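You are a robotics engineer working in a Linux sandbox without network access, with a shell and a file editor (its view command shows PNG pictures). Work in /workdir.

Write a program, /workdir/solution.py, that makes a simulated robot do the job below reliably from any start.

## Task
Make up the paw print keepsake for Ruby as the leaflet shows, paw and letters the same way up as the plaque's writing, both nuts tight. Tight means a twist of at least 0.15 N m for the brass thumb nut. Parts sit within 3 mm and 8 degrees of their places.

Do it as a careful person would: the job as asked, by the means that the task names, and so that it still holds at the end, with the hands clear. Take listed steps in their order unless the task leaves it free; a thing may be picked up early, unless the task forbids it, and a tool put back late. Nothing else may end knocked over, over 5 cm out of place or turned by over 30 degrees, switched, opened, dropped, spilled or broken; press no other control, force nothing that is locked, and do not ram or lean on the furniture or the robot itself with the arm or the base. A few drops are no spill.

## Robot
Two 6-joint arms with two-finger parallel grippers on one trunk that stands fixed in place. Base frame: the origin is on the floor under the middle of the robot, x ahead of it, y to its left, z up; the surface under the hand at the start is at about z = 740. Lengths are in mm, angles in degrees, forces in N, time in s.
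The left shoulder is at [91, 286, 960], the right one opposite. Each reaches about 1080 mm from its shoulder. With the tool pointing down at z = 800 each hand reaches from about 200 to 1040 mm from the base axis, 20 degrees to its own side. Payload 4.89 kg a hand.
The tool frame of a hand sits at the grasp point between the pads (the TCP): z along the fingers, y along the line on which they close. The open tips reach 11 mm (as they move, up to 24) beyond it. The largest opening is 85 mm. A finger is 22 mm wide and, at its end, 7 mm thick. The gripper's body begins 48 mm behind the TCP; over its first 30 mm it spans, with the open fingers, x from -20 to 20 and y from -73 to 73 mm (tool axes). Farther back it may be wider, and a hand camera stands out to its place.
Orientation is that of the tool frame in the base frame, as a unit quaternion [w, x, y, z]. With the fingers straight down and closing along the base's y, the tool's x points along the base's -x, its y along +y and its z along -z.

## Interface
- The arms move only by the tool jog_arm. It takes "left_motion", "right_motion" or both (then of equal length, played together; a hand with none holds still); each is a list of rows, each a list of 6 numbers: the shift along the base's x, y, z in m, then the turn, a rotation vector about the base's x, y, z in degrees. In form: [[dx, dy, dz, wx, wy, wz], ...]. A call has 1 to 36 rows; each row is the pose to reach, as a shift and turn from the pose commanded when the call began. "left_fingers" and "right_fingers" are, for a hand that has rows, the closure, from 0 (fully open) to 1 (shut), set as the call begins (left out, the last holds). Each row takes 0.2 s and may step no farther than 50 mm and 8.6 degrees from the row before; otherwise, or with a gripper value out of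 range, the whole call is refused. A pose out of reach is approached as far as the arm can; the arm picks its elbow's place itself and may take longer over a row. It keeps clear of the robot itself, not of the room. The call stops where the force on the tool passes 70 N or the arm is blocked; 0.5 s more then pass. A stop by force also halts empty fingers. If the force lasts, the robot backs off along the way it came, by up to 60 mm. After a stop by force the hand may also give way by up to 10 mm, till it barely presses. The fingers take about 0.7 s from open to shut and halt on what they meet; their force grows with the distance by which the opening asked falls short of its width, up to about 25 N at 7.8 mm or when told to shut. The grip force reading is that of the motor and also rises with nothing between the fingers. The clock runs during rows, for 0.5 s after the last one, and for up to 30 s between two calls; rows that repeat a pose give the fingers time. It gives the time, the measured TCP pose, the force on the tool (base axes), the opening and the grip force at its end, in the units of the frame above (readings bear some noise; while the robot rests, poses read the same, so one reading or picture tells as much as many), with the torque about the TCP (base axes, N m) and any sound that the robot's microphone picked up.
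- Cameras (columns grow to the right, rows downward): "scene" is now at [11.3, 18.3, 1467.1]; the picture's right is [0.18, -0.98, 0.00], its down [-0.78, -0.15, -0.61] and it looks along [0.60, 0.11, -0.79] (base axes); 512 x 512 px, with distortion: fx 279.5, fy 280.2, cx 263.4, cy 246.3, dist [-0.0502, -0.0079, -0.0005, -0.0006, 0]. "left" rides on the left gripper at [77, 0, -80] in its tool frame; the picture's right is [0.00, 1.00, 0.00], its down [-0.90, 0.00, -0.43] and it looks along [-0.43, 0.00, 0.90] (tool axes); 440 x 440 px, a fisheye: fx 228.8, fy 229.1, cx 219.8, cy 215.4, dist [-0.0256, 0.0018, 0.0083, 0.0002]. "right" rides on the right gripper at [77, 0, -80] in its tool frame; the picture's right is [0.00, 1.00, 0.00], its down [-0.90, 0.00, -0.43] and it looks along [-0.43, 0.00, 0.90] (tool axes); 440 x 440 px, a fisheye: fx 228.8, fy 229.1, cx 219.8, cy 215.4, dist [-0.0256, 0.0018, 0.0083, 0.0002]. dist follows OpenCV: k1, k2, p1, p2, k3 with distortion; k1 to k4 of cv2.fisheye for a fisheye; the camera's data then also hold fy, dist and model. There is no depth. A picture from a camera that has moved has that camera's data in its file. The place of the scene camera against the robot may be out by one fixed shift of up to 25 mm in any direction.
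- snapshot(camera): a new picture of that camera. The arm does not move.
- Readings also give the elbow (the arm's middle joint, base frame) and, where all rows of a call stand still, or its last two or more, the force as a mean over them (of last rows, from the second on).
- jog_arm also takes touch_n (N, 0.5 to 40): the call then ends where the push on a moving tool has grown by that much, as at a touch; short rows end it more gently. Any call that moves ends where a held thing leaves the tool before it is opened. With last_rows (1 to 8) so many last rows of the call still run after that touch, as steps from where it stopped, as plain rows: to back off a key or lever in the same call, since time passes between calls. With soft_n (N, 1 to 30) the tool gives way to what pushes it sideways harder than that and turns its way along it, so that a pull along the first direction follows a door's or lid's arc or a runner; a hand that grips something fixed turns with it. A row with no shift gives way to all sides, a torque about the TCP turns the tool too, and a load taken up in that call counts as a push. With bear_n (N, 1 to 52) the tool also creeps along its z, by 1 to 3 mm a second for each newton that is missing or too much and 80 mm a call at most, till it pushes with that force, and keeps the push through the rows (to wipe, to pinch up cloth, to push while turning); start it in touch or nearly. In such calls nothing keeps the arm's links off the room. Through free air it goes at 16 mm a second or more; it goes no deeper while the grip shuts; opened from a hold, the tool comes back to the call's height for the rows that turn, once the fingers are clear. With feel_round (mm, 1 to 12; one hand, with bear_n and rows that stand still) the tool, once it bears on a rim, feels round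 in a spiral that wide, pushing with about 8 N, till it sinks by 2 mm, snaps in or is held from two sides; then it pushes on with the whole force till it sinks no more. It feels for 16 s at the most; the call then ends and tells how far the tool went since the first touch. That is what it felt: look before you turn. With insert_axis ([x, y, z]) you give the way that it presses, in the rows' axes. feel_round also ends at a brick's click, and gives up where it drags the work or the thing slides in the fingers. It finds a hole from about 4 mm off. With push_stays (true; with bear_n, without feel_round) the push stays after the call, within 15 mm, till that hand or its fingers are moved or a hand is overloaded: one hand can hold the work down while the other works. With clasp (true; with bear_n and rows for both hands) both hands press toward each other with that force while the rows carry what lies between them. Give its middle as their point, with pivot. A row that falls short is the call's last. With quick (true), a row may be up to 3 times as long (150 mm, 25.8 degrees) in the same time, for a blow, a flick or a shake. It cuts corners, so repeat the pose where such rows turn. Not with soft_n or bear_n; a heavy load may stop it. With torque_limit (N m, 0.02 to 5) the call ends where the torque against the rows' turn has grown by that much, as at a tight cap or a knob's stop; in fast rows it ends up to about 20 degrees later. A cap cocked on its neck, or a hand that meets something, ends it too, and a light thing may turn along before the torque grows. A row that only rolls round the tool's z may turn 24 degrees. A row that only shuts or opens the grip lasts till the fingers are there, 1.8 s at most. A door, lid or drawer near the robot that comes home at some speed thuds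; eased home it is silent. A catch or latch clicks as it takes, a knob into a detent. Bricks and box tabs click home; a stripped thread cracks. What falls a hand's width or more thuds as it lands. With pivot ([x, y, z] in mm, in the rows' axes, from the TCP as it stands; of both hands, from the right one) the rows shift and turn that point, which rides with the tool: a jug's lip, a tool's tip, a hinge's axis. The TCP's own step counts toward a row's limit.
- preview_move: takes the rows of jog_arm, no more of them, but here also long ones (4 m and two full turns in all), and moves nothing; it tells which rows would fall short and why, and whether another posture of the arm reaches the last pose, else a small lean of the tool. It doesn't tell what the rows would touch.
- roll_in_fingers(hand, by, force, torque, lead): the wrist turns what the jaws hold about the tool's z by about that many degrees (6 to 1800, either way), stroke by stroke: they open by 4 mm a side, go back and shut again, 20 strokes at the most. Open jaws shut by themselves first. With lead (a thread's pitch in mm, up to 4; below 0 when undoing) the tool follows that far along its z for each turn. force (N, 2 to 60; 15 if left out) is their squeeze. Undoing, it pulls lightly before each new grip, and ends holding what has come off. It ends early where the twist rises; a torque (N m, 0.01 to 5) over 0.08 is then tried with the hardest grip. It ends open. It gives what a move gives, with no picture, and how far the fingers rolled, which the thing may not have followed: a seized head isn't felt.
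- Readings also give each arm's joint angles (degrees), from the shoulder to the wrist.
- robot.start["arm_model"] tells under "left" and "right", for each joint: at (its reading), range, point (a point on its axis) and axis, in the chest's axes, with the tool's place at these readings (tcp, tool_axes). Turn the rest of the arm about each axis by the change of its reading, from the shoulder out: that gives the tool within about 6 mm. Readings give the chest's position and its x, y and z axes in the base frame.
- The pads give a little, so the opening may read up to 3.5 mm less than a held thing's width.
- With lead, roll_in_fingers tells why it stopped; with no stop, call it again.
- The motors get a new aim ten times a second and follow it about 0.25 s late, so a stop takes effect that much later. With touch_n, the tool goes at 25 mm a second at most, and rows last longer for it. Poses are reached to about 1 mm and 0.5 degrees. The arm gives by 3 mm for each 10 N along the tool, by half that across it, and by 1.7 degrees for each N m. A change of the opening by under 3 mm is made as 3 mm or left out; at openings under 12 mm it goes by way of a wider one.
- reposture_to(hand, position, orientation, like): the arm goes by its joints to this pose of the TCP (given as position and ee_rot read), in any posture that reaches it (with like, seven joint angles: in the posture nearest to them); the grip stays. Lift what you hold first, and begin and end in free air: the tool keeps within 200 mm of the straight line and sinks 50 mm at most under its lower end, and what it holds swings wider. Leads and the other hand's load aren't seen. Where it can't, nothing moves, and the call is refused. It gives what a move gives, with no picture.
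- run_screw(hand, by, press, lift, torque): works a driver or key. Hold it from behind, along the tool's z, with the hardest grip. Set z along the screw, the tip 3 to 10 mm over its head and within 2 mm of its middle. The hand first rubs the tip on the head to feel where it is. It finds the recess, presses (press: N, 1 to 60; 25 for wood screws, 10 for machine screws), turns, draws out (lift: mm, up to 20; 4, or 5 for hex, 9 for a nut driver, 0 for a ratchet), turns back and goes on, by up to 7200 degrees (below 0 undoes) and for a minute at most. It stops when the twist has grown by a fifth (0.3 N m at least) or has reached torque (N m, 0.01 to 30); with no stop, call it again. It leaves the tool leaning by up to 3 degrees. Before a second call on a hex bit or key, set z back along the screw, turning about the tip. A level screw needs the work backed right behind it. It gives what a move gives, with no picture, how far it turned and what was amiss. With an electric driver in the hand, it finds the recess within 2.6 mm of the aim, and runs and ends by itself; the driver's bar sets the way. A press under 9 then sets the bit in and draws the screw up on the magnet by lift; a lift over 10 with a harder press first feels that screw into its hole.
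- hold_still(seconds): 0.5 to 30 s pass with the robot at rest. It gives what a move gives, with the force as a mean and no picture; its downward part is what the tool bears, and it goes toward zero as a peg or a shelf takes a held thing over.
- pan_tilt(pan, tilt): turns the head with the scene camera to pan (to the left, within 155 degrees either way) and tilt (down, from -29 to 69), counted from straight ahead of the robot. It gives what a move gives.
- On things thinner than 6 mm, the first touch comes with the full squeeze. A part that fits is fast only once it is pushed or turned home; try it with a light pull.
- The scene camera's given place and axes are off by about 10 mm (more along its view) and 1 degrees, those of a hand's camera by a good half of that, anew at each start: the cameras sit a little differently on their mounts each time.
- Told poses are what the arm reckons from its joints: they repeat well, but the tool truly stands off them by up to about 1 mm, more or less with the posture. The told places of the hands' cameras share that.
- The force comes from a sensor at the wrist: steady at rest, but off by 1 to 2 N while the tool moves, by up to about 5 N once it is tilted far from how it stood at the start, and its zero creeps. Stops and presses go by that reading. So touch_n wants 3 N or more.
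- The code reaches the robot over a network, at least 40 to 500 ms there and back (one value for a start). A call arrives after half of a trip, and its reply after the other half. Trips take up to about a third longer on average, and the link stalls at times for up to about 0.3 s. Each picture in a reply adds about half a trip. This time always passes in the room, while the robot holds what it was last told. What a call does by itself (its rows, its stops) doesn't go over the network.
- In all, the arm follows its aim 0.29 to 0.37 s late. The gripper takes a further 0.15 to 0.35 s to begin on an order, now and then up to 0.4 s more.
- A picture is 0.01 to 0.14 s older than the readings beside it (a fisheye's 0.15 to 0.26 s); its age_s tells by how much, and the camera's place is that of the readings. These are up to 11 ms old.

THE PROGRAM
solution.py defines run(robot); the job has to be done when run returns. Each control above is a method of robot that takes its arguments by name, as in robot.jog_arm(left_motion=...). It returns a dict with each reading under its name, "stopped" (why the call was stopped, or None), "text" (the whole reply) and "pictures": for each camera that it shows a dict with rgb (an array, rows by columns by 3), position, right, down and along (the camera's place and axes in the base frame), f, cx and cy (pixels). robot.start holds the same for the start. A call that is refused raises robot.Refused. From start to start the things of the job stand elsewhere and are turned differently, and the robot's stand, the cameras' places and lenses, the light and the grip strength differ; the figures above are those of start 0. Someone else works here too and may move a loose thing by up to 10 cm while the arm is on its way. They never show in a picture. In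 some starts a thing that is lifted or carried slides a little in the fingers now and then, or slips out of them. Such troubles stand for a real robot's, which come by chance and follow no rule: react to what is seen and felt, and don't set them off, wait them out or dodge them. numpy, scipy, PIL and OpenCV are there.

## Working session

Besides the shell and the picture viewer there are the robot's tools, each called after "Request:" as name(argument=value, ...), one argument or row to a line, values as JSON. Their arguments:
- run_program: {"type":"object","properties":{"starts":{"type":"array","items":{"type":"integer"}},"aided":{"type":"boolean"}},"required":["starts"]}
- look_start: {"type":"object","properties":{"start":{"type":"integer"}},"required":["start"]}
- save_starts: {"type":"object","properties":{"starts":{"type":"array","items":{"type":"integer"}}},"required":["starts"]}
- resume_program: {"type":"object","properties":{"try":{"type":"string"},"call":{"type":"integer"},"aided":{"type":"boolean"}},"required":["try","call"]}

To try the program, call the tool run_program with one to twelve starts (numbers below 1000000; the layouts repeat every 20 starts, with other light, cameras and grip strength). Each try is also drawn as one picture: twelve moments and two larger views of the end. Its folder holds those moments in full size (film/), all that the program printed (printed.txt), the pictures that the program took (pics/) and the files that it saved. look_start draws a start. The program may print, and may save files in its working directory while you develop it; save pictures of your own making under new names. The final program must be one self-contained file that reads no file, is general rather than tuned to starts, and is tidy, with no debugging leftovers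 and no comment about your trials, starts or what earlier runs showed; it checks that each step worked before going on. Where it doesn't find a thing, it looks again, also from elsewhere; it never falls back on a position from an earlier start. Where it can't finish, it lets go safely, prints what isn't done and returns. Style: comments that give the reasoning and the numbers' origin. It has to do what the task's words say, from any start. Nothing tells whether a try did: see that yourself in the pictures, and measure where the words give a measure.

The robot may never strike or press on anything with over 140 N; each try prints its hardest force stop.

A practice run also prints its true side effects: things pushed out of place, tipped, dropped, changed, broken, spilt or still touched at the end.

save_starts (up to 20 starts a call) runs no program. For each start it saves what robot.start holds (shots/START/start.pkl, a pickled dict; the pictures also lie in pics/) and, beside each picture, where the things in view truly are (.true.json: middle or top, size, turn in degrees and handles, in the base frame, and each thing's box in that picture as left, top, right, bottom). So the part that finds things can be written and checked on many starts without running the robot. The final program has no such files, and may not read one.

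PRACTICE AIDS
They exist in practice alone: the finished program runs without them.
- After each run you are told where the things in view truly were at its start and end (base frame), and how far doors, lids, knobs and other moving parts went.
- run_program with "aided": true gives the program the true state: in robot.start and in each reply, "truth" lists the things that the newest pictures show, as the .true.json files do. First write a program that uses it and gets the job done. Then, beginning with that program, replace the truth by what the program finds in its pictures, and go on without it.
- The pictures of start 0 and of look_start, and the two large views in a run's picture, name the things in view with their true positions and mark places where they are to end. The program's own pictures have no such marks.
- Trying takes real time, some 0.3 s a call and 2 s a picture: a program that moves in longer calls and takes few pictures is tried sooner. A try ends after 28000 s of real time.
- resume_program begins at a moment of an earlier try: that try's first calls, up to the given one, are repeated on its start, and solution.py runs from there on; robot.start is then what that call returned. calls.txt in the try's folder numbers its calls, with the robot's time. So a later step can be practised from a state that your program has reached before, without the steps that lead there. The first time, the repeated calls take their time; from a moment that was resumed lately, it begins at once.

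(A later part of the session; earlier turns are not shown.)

```bash
cd /workdir && ls -la . src dev runs && cat src/10_geometry.py src/20_view.py
```

```text
.:
total 68
drwxr-xr-x  9 agent agent  4096 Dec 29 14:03 .
drwxr-xr-x 22 root  root   4096 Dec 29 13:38 ..
drwxr-xr-x  2 agent agent  4096 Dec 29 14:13 dev
drwxr-xr-x  2 agent agent  4096 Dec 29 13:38 pics
drwxr-xr-x  7 agent agent  4096 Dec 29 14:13 runs
drwxr-xr-x 22 agent agent  4096 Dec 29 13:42 shots
-rw-r--r--  1 agent agent 31792 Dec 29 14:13 solution.py
drwxr-xr-x  2 agent agent  4096 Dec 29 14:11 src
drwxr-xr-x  3 agent agent  4096 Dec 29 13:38 start0
drwxr-xr-x  2 agent agent  4096 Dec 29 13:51 tmp

dev:
total 92
drwxr-xr-x 2 agent agent 4096 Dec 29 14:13 .
drwxr-xr-x 9 agent agent 4096 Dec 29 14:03 ..
-rw-r--r-- 1 agent agent 1873 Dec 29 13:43 base.py
-rw-r--r-- 1 agent agent 1455 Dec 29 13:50 cam.py
-rw-r--r-- 1 agent agent  822 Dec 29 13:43 e1.py
-rw-r--r-- 1 agent agent 1986 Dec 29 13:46 e2.py
-rw-r--r-- 1 agent agent 1297 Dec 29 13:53 e3.py
-rw-r--r-- 1 agent agent 1727 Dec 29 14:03 e4.py
-rw-r--r-- 1 agent agent 4747 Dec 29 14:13 e5.py
-rw-r--r-- 1 agent agent  758 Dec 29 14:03 hooks.py
-rw-r--r-- 1 agent agent  524 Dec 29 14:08 lib.py
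-rw-r--r-- 1 agent agent  869 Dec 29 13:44 mont.py
-rw-r--r-- 1 agent agent  424 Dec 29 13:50 t1.py
-rw-r--r-- 1 agent agent  624 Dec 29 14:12 t10.py
-rw-r--r-- 1 agent agent 3074 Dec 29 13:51 t2.py
-rw-r--r-- 1 agent agent 1748 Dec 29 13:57 t3.py
-rw-r--r-- 1 agent agent 1257 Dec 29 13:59 t4.py
-rw-r--r-- 1 agent agent  598 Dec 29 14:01 t5.py
-rw-r--r-- 1 agent agent  874 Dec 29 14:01 t6.py
-rw-r--r-- 1 agent agent  427 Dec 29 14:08 t7.py
-rw-r--r-- 1 agent agent 2955 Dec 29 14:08 t8.py
-rw-r--r-- 1 agent agent  838 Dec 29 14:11 t9.py

runs:
total 28
drwxr-xr-x 7 agent agent 4096 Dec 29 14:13 .
drwxr-xr-x 9 agent agent 4096 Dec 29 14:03 ..
drwxr-xr-x 4 agent agent 4096 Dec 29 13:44 002_start0
drwxr-xr-x 4 agent agent 4096 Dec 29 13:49 003_start1
drwxr-xr-x 4 agent agent 4096 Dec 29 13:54 004_start13
drwxr-xr-x 4 agent agent 4096 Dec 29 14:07 005_start1
drwxr-xr-x 4 agent agent 4096 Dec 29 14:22 006_start1

src:
total 44
drwxr-xr-x 2 agent agent 4096 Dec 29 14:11 .
drwxr-xr-x 9 agent agent 4096 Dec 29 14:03 ..
-rw-r--r-- 1 agent agent 2032 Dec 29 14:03 10_geometry.py
-rw-r--r-- 1 agent agent 8946 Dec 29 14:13 20_view.py
-rw-r--r-- 1 agent agent 3016 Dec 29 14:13 30_plaque.py
-rw-r--r-- 1 agent agent 8893 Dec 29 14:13 40_parts.py
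-rw-r--r-- 1 agent agent 3400 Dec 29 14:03 50_hand.py
import cv2
import numpy as np
from scipy import ndimage
from scipy.optimize import least_squares
from scipy.spatial.transform import Rotation


# ---------------------------------------------------------------------------
# Poses. A pose is [x, y, z, yaw, lean, roll] in mm and degrees. A thing's own
# frame has its origin in the middle of its top face, x along its writing and z
# up. A hand's own frame has its origin at the TCP, x the way its camera looks
# and z up along the wrist; lean swings the fingertips toward that x.
# ---------------------------------------------------------------------------

FLIP = np.diag([-1.0, 1.0, -1.0])  # between the tool's axes and a hand's own


def pose(x, y, z, yaw=0.0, lean=0.0, roll=0.0):
    return np.array([x, y, z, yaw, lean, roll], float)


def axes(p):
    return Rotation.from_euler("ZYX", [p[3], -p[4], p[5]], degrees=True).as_matrix()


def pose_from(position, matrix):
    yaw, pitch, roll = Rotation.from_matrix(matrix).as_euler("ZYX", degrees=True)
    return pose(*position, yaw, -pitch, roll)


def to_base(p, points):
    return p[:3] + np.asarray(points, float) @ axes(p).T


def to_own(p, points):
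    return (np.asarray(points, float) - p[:3]) @ axes(p)


def compose(a, b):
    return pose_from(to_base(a, b[:3]), axes(a) @ axes(b))


def inverse(p):
    return pose_from(to_own(p, np.zeros(3)), axes(p).T)


def raised(p, dz):
    return p + pose(0, 0, dz)


def wrap(angle, period=360.0):
    return (angle + period / 2) % period - period / 2


def apart(a, b):
    """Level distance between two places."""
    return float(np.hypot(a[0] - b[0], a[1] - b[1]))


def unit(v):
    return v / np.maximum(np.linalg.norm(v, axis=-1, keepdims=True), 1e-9)


def tip_reach(gap):
    """How far the fingertips stand beyond the TCP. They swing on 57 mm links:
    11 mm when open and 24 mm when shut, as the robot's data say."""
    return np.sqrt(57.0 ** 2 - (gap / 2 - 6) ** 2) - 32.4


class Trouble(Exception):
    """A step did not work out; the text says which."""


# ---------------------------------------------------------------------------
# Pictures
# ---------------------------------------------------------------------------

# A hand camera's nominal place and axes (right, down, along) in the hand's frame.
CAMERA_AT = np.array([-77.0, 0.0, 80.0])
CAMERA_AXES = FLIP @ Rotation.from_euler("ZX", [90, -25.5], degrees=True).as_matrix()


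class View:
    """A picture with its lens. `mount` is how the camera truly sits against its
    told place (mm and degrees, in its own axes); `gap` is the hand's opening."""

    def __init__(self, picture, mount=None, gap=None):
        self.lens, self.gap = picture, gap
        self.rgb = picture["rgb"].astype(np.float32)
        u, _, vt = np.linalg.svd(np.column_stack([picture[k] for k in ("right", "down", "along")]))
        self.told_axes, self.told_eye = u @ vt, np.array(picture["position"], float)
        hand_axes = self.told_axes @ CAMERA_AXES.T
        self.hand = pose_from(self.told_eye - hand_axes @ CAMERA_AT, hand_axes)
        self.set_mount(np.zeros(6) if mount is None else mount)

    def set_mount(self, mount):
        self.eye = self.told_eye + self.told_axes @ mount[:3]
        self.axes = self.told_axes @ Rotation.from_rotvec(mount[3:], degrees=True).as_matrix()

    def project(self, points):
        """Pixels of points in the base frame, by OpenCV's two lens models."""
        x, y, z = np.moveaxis((np.asarray(points, float) - self.eye) @ self.axes, -1, 0)
        k = self.lens["dist"]
        if self.lens["model"] == "fisheye":
            r = np.hypot(x, y) + 1e-9
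            t = np.minimum(np.arctan2(r, z), 1.5)
            gain = t * np.polyval([k[3], k[2], k[1], k[0], 1], t * t) / r
            u, v = gain * x, gain * y
        else:
            x, y = (np.clip(c / np.maximum(z, 1e-6), -1.3, 1.3) for c in (x, y))
            r2 = x * x + y * y
            gain = np.polyval([k[4], k[1], k[0], 1], r2)
            u = x * gain + 2 * k[2] * x * y + k[3] * (r2 + 2 * x * x)
            v = y * gain + 2 * k[3] * x * y + k[2] * (r2 + 2 * y * y)
        return np.stack([self.lens["f"] * u + self.lens["cx"], self.lens["fy"] * v + self.lens["cy"]], -1)

    def sample(self, pixels):
        pixels = pixels.astype(np.float32)
        return np.maximum(cv2.remap(self.rgb, pixels[..., 0], pixels[..., 1], cv2.INTER_CUBIC), 1)

    def sees(self, points):
        """Which points lie in the picture and clear of the camera's own gripper."""
        pixels = self.project(points)
        size = np.array(self.rgb.shape[1::-1])
        seen = np.all((pixels > 4) & (pixels < size - 5), axis=-1)
        if self.gap is None:
            return seen
        seen &= np.linalg.norm(pixels - size / 2, axis=-1) < 250  # the fisheye's lit circle
        eye, ends = to_own(self.hand, self.eye), to_own(self.hand, points)
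        # Follow each ray through the slab that the 22 mm wide fingers take up.
        for x in (-12.0, 0.0, 12.0):
            share = (x - eye[0]) / np.maximum(ends[..., 0] - eye[0], 1e-6)
            y = np.abs(eye[1] + share * (ends[..., 1] - eye[1])) - self.gap / 2
            z = eye[2] + share * (ends[..., 2] - eye[2]) + tip_reach(self.gap)
            pad = (z > -1.5) & (y > -1) & (y < 10 + 0.35 * z)
            links = (z > 33) & (y > -10) & (y < 65) | (z > 58) & (y < 65)
            seen &= ~((share < 1) & (pad | links))
        return seen


class Plan:
    """A picture redrawn as seen from straight above, true at the height of `at`."""

    def __init__(self, view, at, half, cell):
        self.at, self.cell = at, cell
        self.x, self.y = np.meshgrid(*(np.arange(-round(h / cell), round(h / cell) + 1) * cell for h in half))
        points = to_base(at, np.stack([self.x, self.y, 0 * self.x], -1))
        self.rgb, self.seen = view.sample(view.project(points)), view.sees(points)

    def place(self, column, row):
        return to_base(self.at, [self.x[0, 0] + column * self.cell, self.y[0, 0] + row * self.cell, 0])


def light(rgb):
    return rgb.mean(-1)


def warmth(rgb):
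    """Log of red over blue: about 0 on a tray, 0.25 on the table, 0.7 on oak,
    over 1 on brass, in light and in shade alike."""
    return np.log((rgb[..., 0] + 4) / (rgb[..., 2] + 4))


# ---------------------------------------------------------------------------
# Fitting a thing's known edges to a picture
# ---------------------------------------------------------------------------

class Edges:
    """Points along edges in a thing's frame, with level normals, and a `signal`
    of the colours that falls by `least` a pixel or more along the normal. Colours
    are averaged over `smear` pixels to either side along the edge, against grain."""

    def __init__(self, points, normals, signal, least, smear=1):
        self.points, self.normals, self.signal, self.least, self.smear = points, normals, signal, least, smear

    def only(self, keep):
        return Edges(self.points[keep], self.normals[keep], self.signal, self.least, self.smear)


def ring(radius, z=0.0, x=0.0, count=48):
    angle = np.arange(count) * 2 * np.pi / count
    normals = np.column_stack([np.cos(angle), np.sin(angle), 0 * angle])
    return radius * normals + [x, 0, z], normals


def polygon(corners, step, trim=0.0, z=0.0):
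    """Points and outward normals along a polygon given counter-clockwise."""
    corners = np.asarray(corners, float)
    points, normals = [], []
    for a, b in zip(corners, np.roll(corners, -1, 0)):
        length, along = np.linalg.norm(b - a), unit(b - a)
        count = max(1, round((length - 2 * trim) / step))
        for s in trim + (np.arange(count) + 0.5) / count * (length - 2 * trim):
            points.append([*(a + s * along), z])
            normals.append([along[1], -along[0], 0])
    return np.array(points), np.array(normals)


def rectangle(half_x, half_y, step, trim, z=0.0, x=0.0):
    corners = [(x - half_x, -half_y), (x + half_x, -half_y), (x + half_x, half_y), (x - half_x, half_y)]
    return polygon(corners, step, trim, z)


def facing(eye, points, normals):
    """Tangent of the angle at which an upright wall under each point shows to the
    eye; below 0 the wall is turned away and the point lies on the skyline."""
    rays = eye - points
    return (rays * normals).sum(-1) / np.maximum(rays[..., 2], 1)


def trace(view, at, edges, reach):
    """Look up to `reach` pixels across each edge point for the steepest fall of
    its signal. Gives the points found, their pixels and the normals there."""
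    points = to_base(at, edges.points)
    pixels = view.project(points)
    along = unit(view.project(to_base(at, edges.points + 0.1 * np.cross([0, 0, 1], edges.normals))) - pixels)
    across = np.column_stack([-along[:, 1], along[:, 0]])
    across *= np.sign(((view.project(to_base(at, edges.points + 0.1 * edges.normals)) - pixels) * across).sum(1))[:, None]
    steps = np.arange(-reach - 2, reach + 2.01, 0.25)
    line = pixels[:, None] + steps[:, None] * across[:, None]
    colours = np.mean([view.sample(line + 0.8 * i * along[:, None]) for i in range(-edges.smear, edges.smear + 1)], 0)
    fall = -4 * ndimage.gaussian_filter1d(edges.signal(colours), 2, axis=1, order=1)[:, 7:-7]
    best = fall[:, 1:-1].argmax(1) + 1
    before, peak, after = (fall[np.arange(len(best)), best + i] for i in (-1, 0, 1))
    offset = steps[7:-7][best] + 0.125 * np.clip((before - after) / np.minimum(before - 2 * peak + after, -1e-9), -1, 1)
    found = (peak > edges.least) & (peak >= np.maximum(before, after))
    return edges.points[found], (pixels + offset[:, None] * across)[found], across[found]


def trace_all(view, at, shape, reach):
    """Trace the visible part of `shape`, a function of the eye's place in the
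    thing's frame. Also tells how many points were looked for."""
    groups = [e.only(view.sees(to_base(at, e.points))) for e in shape(to_own(at, view.eye))]
    traced = [trace(view, at, e, reach) for e in groups if len(e.points)]
    empty = (np.zeros((0, 3)), np.zeros((0, 2)), np.zeros((0, 2)))
    return [np.concatenate(c) for c in zip(empty, *traced)], sum(len(e.points) for e in groups)


def misses(view, at, traced):
    points, pixels, normals = traced
    return ((view.project(to_base(at, points)) - pixels) * normals).sum(1)


def fit(view, shape, at, free=(0, 1, 3), reaches=(4, 2, 1.5)):
    """Move the pose `at` in its `free` figures till the shape lies on the picture's
    edges. Gives the pose and the share of its edge points within 0.8 pixels."""
    at, free = at.copy(), list(free)
    for reach in reaches:
        traced, sought = trace_all(view, at, shape, reach)
        if len(traced[0]) < 12:
            return at, 0.0

        def errors(values):
            at[free] = values
            return misses(view, at, traced)

        left = errors(least_squares(errors, at[free], loss="cauchy", f_scale=max(0.4, reach / 4)).x)
    return at, float(np.sum(np.abs(left) < 0.8)) / sought
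```

```bash
cd /workdir && cat src/30_plaque.py src/40_parts.py src/50_hand.py
```

```text
# ---------------------------------------------------------------------------
# The plaque. Sizes are in mm, measured in calibrated hand-camera pictures.
# ---------------------------------------------------------------------------

TABLE_Z = 740.0
PLAQUE_HALF, PLAQUE_THICK = (135.0, 48.0), 20.0
POCKET_DEPTH, ROUND_RADIUS, SQUARE_HALF = 6.0, 28.6, 12.55  # 0.6 mm of play a side
POCKET_X = {"paw": -66.0, "R": -12.0, "U": 19.0, "B": 50.0, "Y": 81.0}
STUD_X, STUD_HEIGHT = (-114.5, 114.5), 33.0


def shade(rgb):
    """Brightness against that at the start of each line."""
    return light(rgb) / light(rgb[:, :4]).mean(1, keepdims=True)


def oakness(rgb):
    """Linear in the colours, so that blur does not shift the edge: 0 on the table."""
    return (rgb[..., 0] - 1.3 * rgb[..., 2]) / light(rgb).mean(1, keepdims=True)


def plaque_shape(empty):
    """The plaque's skyline and the rims of the pockets that are `empty`."""
    outline, outward = rectangle(*PLAQUE_HALF, 4, 7)
    rims = [ring(ROUND_RADIUS, x=POCKET_X[name]) if name == "paw"
            else rectangle(SQUARE_HALF, SQUARE_HALF, 2.7, 3, x=POCKET_X[name]) for name in empty]

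    def shape(eye):
        slope = facing(eye, outline, outward)
        # The top's edge is rounded by 1.5 mm, which draws a slanted skyline inward.
        inset = 1.5 * (1 - np.hypot(1, slope) - slope)
        groups = [Edges(outline - inset[:, None] * outward, outward, oakness, 0.03).only(slope < 0)]
        for points, normals in rims:
            slope = facing(eye, points, -normals)
            # A wall seen edge-on is a hairline whose two sides run together.
            groups.append(Edges(points, -normals, shade, 0.04).only((slope > 0.25) | (slope < -0.05)))
        return groups
    return shape


def calibrate(views, at, shape):
    """How a hand camera truly sits, from views of the plaque at several turns of
    the wrist. Gives the mount, the plaque's pose and the worst view's share of
    edge points within 0.8 pixels."""
    # The told place is good to about 5 mm and 0.5 degrees; the table to about 1 mm.
    spread = np.array([10, 10, 20, 1, 1, 1])
    values = np.r_[np.zeros(6), at[:4]]

    def errors(values, traces):
        for view in views:
            view.set_mount(values[:6])
        return [misses(view, pose(*values[6:]), traced) for view, (traced, _) in zip(views, traces)]

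    def total(values, traces):
        return np.concatenate(errors(values, traces) + [values[:6] / spread, [values[8] - at[2]]])

    bare = plaque_shape(())
    for outline, reach in ((bare, 16), (bare, 10), (bare, 5), (shape, 3), (shape, 1.5), (shape, 1.5)):
        errors(values, [])
        traces = [trace_all(view, pose(*values[6:]), outline, reach) for view in views]
        values = least_squares(total, values, args=(traces,), loss="soft_l1", f_scale=0.4).x
    shares = [np.sum(np.abs(left) < 0.8) / max(sought, 1) for left, (_, sought) in zip(errors(values, traces), traces)]
    return values[:6], pose(*values[6:]), min(shares)


# ---------------------------------------------------------------------------
# The parts. Sizes and prints are in mm, measured like the plaque's.
# ---------------------------------------------------------------------------

TRAY_FLOOR = 4.0  # above the table


def tint(rgb):
    """Logs of red over green and of green over blue."""
    return np.log((rgb[..., :2] + 4) / (rgb[..., 1:] + 4))


def blobs(plan, mask, least, most):
    """Middles of the patches of `mask` with an area (mm^2) in that range."""
    mask = cv2.morphologyEx((mask & plan.seen).astype(np.uint8), cv2.MORPH_OPEN, np.ones((3, 3)))
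    _, _, stats, middles = cv2.connectedComponentsWithStats(mask)
    return [plan.place(*m) for s, m in zip(stats[1:], middles[1:]) if least < s[4] * plan.cell ** 2 < most]


def drawn(outlines, half, cell):
    """A print as a picture: 1 on the ink. Outlines within others are holes."""
    size = 2 * round(half / cell) + 1
    canvas = np.zeros((size * 5, size * 5), np.uint8)
    cv2.fillPoly(canvas, [np.round(np.array(o) * 5 / cell + size * 2.5 - 0.5).astype(np.int32) for o in outlines], 255)
    return cv2.GaussianBlur(cv2.resize(canvas, (size, size), interpolation=cv2.INTER_AREA) / np.float32(255), (0, 0), 1)


def match_print(view, place, pattern, cell, slack):
    """Shift (by up to `slack` mm) and turn a print's picture till it fits best round
    `place`. Gives the pose and the correlation."""
    half = len(pattern) // 2 * cell + slack
    plan = Plan(view, pose(*place), (1.42 * half,) * 2, cell)
    grey, size = light(plan.rgb), 2 * round(half / cell) + 1
    best = (-1.0, None)
    for yaw in range(0, 360, 6):
        turn = cv2.getRotationMatrix2D((len(grey) // 2,) * 2, yaw, 1)
        turn[:, 2] -= len(grey) // 2 - size // 2
        scores = cv2.matchTemplate(cv2.warpAffine(grey, turn, (size, size)), pattern, cv2.TM_CCOEFF_NORMED)
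        _, score, _, spot = cv2.minMaxLoc(scores)
        if score > best[0]:
            best = (score, compose(pose(*place, yaw), pose(*(np.array(spot) - len(scores) // 2) * cell, 0)))
    return best[1], best[0]


def skyline(eye, points, normals, height, *how):
    """An upright body's edge against what lies behind it: its top where the wall
    is turned away from the eye, its foot where the wall shows."""
    shows = facing(eye, points, normals) > 0
    return Edges(points - np.outer(shows, [0, 0, height]), normals, *how)


class Block:
    """A letter block. Its print gives both its place and which way is up."""

    width, height, length, symmetry = 24.0, 19.0, 24.0, 360.0
    # Limits of tint() on its paint, with room for a camera's colour cast.
    PAINT = {"R": ((0.65, -0.3), (2.5, 0.5)), "U": ((0.05, 0.75), (0.42, 3.0)),
             "B": ((-1.6, 0.25), (-0.3, 1.3)), "Y": ((-1.3, -1.2), (-0.15, -0.25))}
    # Outer edges run counter-clockwise, holes clockwise.
    LETTERS = {
        "R": [[(-7.8, -8.7), (-4.1, -8.7), (-4.1, -2.2), (0, -2.2), (4, -8.7), (8.1, -8.7), (3.8, -1.7),
               (6.5, 0.5), (7.3, 3), (7, 5.7), (5, 8), (2, 8.8), (-7.8, 8.8)],
              [(-4.1, 0.9), (-4.1, 5.7), (1.8, 5.7), (3.5, 4.4), (3.5, 2.3), (1.8, 1)]],
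        "U": [[(-7.6, 8.6), (-7.6, -3), (-6.4, -6.2), (-3.6, -8), (-0.3, -8.4), (3.1, -7.9), (5.8, -6), (7, -3),
               (7, 8.6), (3.7, 8.6), (3.6, -2.8), (2.3, -5), (-0.3, -5.8), (-2.9, -5.1), (-4.2, -2.8), (-4.3, 8.6)]],
        "B": [[(-7.8, -8.7), (2.2, -8.7), (5.4, -7.8), (7.5, -5.3), (7.5, -2.4), (6.3, -0.6), (4.4, 0.4),
               (6.2, 2.1), (6.6, 4.9), (5.2, 7.6), (1.6, 8.8), (-7.8, 8.8)],
              [(-4.1, 1.7), (-4.1, 5.9), (1.1, 5.9), (2.7, 4.7), (2.7, 3), (1.1, 1.8)],
              [(-4.1, -5.8), (-4.1, -1.1), (1.9, -1.2), (3.7, -2.6), (3.6, -4.5), (1.9, -5.7)]],
        "Y": [[(-2.2, -8.7), (1.6, -8.7), (1.6, -1.6), (7.8, 8.7), (3.8, 8.7), (-0.3, 1.7), (-4.4, 8.7),
               (-8.4, 8.7), (-2.2, -1.6)]]}

    def __init__(self, letter):
        self.key, self.name = letter, f"letter {letter}"
        ink = -1 if letter == "U" else 1  # the U is dark, the others are white
        self.pattern = ink * drawn(self.LETTERS[letter], 10.5, 0.5)
        points, normals = (np.concatenate(c) for c in zip(*(polygon(o, 1.2, 0.6) for o in self.LETTERS[letter])))
        self.print = Edges(points, normals, lambda rgb: ink * light(rgb) / light(rgb).mean(1, keepdims=True), 0.08)

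    def shape(self, eye):
        return [self.print]

    def spots(self, plan):
        low, high = self.PAINT[self.key]
        colour = tint(cv2.GaussianBlur(plan.rgb, (0, 0), 0.8))
        return blobs(plan, np.all((colour > low) & (colour < high), -1), 60, 2000)

    def recognise(self, view, place):
        at, score = match_print(view, place, self.pattern, 0.5, 16)
        return at if score > 0.7 else None


class Paw:
    """The paw cast: a cream disc with five brown pads, the toes toward its +y."""

    key, name = "paw", "paw cast"
    width, height, length, symmetry = 56.0, 17.0, 56.0, 360.0
    # Middle and half sizes of each pad; they are ovals with squarish shoulders.
    PADS = [(0, -7.8, 10.1, 8.4), (-14.25, 3.35, 3.9, 5), (14.25, 3.35, 3.9, 5), (-5.35, 12.1, 4, 5.3), (5.35, 12.1, 4, 5.3)]

    def __init__(self):
        oval = ring(1, count=20)[0][:, :2]
        oval /= (np.abs(oval) ** 2.4).sum(1, keepdims=True) ** (1 / 2.4)
        pads = [oval * (a, b) + (x, y) for x, y, a, b in self.PADS]
        self.pattern = -drawn(pads, 20, 0.8)
        self.pads = [np.concatenate(c) for c in zip(*(polygon(o[::-1], 3) for o in pads))]

    def shape(self, eye):
        rim, outward = ring(27.8, count=90)
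        points, normals = self.pads
        # The pads are sunk, so only the near side of each has a clean edge.
        return [Edges(rim, outward, shade, 0.04).only(np.abs(facing(eye, rim, outward) - 0.03) > 0.12),
                Edges(points, normals, shade, 0.08).only(facing(eye, points, normals) < 0.05)]

    def spots(self, plan):
        colour = tint(cv2.GaussianBlur(plan.rgb, (0, 0), 0.8))
        return blobs(plan, (colour[..., 0] > 0.3) & (colour[..., 1] > 0.1) & (colour[..., 1] < 0.65), 80, 450)

    def recognise(self, view, place):
        at, score = match_print(view, place, self.pattern, 0.8, 13)
        return at if score > 0.7 else None


class Spacer:
    """A metal sleeve. Its top mirrors the room, from white to dark grey, but is
    always even and brighter than the bore."""

    key, name = "spacer", "spacer"
    width, height, length, symmetry = 16.0, 16.0, 16.0, 0.0

    def shape(self, eye):
        bore, outward = ring(3.3, count=24)
        return [Edges(bore, -outward, shade, 0.06),
                Edges(*ring(8.05, count=40), lambda rgb: -np.abs(shade(rgb) - 1), 0.03)]

    def spots(self, plan):
        grey = np.log(light(plan.rgb) + 8)
        reach = round(8 / plan.cell)
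        radius = np.hypot(*np.mgrid[-reach:reach + 1, -reach:reach + 1]) * plan.cell

        def mean(image, mask):
            return cv2.filter2D(image, -1, (mask / mask.sum()).astype(np.float32))

        face = (radius > 4.4) & (radius < 6.9)
        level = mean(grey, face)
        uneven = np.sqrt(np.maximum(mean(grey ** 2, face) - level ** 2, 0))
        score = (level - mean(grey, radius < 2.3)) / (uneven + 0.05)
        score *= plan.seen & (np.abs(mean(warmth(plan.rgb), face)) < 0.4)
        peaks = (score > 2.5) & (score == ndimage.maximum_filter(score, reach))
        return [plan.place(column, row) for row, column in np.argwhere(peaks)]

    def recognise(self, view, place):
        return pose(*place)


def brassiness(rgb):
    """Lack of blue. Brass has next to none, even in its dark reflections."""
    return np.minimum((0.8 * rgb[..., 1] - rgb[..., 2]) / light(rgb).mean(1, keepdims=True), 0.3)


class Nut:
    """A brass cap nut: twelve flats, 26 mm across, under a low dome. Its `height`
    and its frame's origin are those of the rim where the flats end."""

    key, name = "nut", "thumb nut"
    width, height, length, symmetry = 26.0, 10.5, 26.0, 0.0

    def shape(self, eye):
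        return [skyline(eye, *ring(13.5, count=60), self.height, brassiness, 0.06)]

    def spots(self, plan):
        colour = tint(cv2.GaussianBlur(plan.rgb, (0, 0), 0.8))
        brass = ndimage.binary_fill_holes((colour[..., 1] > 0.7) & (colour[..., 0] > 0.1) & (colour[..., 0] < 0.6))
        return blobs(plan, brass, 250, 1200)

    def recognise(self, view, place):
        return fit(view, self.shape, pose(*place), (0, 1), (12, 6))[0]


def greenness(rgb):
    return (rgb[..., 1] - rgb[..., 0]) / light(rgb).mean(1, keepdims=True)


class Pane:
    """The acrylic pane. It shows only by turning what is behind it greener."""

    key, name = "pane", "pane"
    width, height, length, symmetry = 58.0, 8.0, 256.0, 180.0

    def shape(self, eye):
        return [skyline(eye, *rectangle(128, 29, 3, 8), self.height, greenness, 0.012, 7)]


# ---------------------------------------------------------------------------
# A hand
# ---------------------------------------------------------------------------

class Hand:
    """One arm with its gripper and camera. Its poses are in the frame of the
    camera's told places, so that what it sees and where it goes share one error."""

    def __init__(self, robot, side):
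        self.robot, self.side, self.reply = robot, side, robot.start
        self.mount = np.zeros(6)
        self.bias = np.zeros(3)  # the position reading less the place that the camera tells
        self.adopt(robot.start["pictures"][side])
        self.aim = self.pose  # the commanded pose, from which a call's rows count

    def reading(self, name):
        return self.reply[f"{self.side}_{name}"]

    @property
    def gap(self):
        return self.reading("finger_gap")

    @property
    def pose(self):
        w, x, y, z = self.reading("ee_rot")
        return pose_from(self.reading("position") - self.bias, Rotation.from_quat([x, y, z, w]).as_matrix() @ FLIP)

    def adopt(self, picture):
        view = View(picture, self.mount, self.gap)
        self.bias = self.reading("position") - view.hand[:3]
        return view

    def look(self):
        return self.adopt(self.robot.snapshot(camera=self.side)["pictures"][self.side])

    def row(self, target):
        turn = Rotation.from_matrix(axes(target) @ axes(self.aim).T).as_rotvec(degrees=True)
        return [float(v) for v in (*(target[:3] - self.aim[:3]) / 1000, *turn)]

    def reaches(self, target):
        reply = self.robot.preview_move(**{f"{self.side}_motion": [self.row(target)]})
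        return "every row is in reach" in reply["text"]

    def play(self, poses, **options):
        """Run through poses, 0.2 s each. Gives why the call stopped, or None."""
        self.reply = self.robot.jog_arm(**{f"{self.side}_motion": [self.row(p) for p in poses]}, **options)
        stopped = self.reply["stopped"]
        self.aim = self.pose if stopped or "bear_n" in options else poses[-1].copy()
        return stopped

    def go(self, target, step=40.0, rest=1, **options):
        """Move straight to a pose, by `step` mm or 7 degrees a row at the most, easing
        in and out. Yaw runs through 0, never round the back, where the wrist ends."""
        start, way = self.aim, target - self.aim
        count = int(np.ceil(max(np.linalg.norm(way[:3]) / step, np.linalg.norm(way[3:]) / 7, 0.01)))
        pace = np.ones(1) if count == 1 else np.r_[0.4, np.ones(count - 1), 0.6, 0.25]
        poses = [start + share * way for share in np.cumsum(pace) / pace.sum()] + [target] * rest
        for i in range(0, len(poses), 24):  # 24 rows stay under half a turn
            stopped = self.play(poses[i:i + 24], **options)
            if stopped:
                return stopped
        return None

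    def set_gap(self, gap):
        self.play([self.aim] * 3, **{f"{self.side}_fingers": float(np.clip(1 - gap / 85, 0, 1))})

    def settle(self, target, within=0.2):
        """Come to a pose more exactly than one move does, by going on by what is missing."""
        self.go(target, step=10)
        for _ in range(5):
            error = target - self.pose
            if apart(error, (0, 0)) < within and np.abs(error[3:]).max() < 0.2:
                break
            self.aim = target - 0.8 * error
            self.go(target)
```

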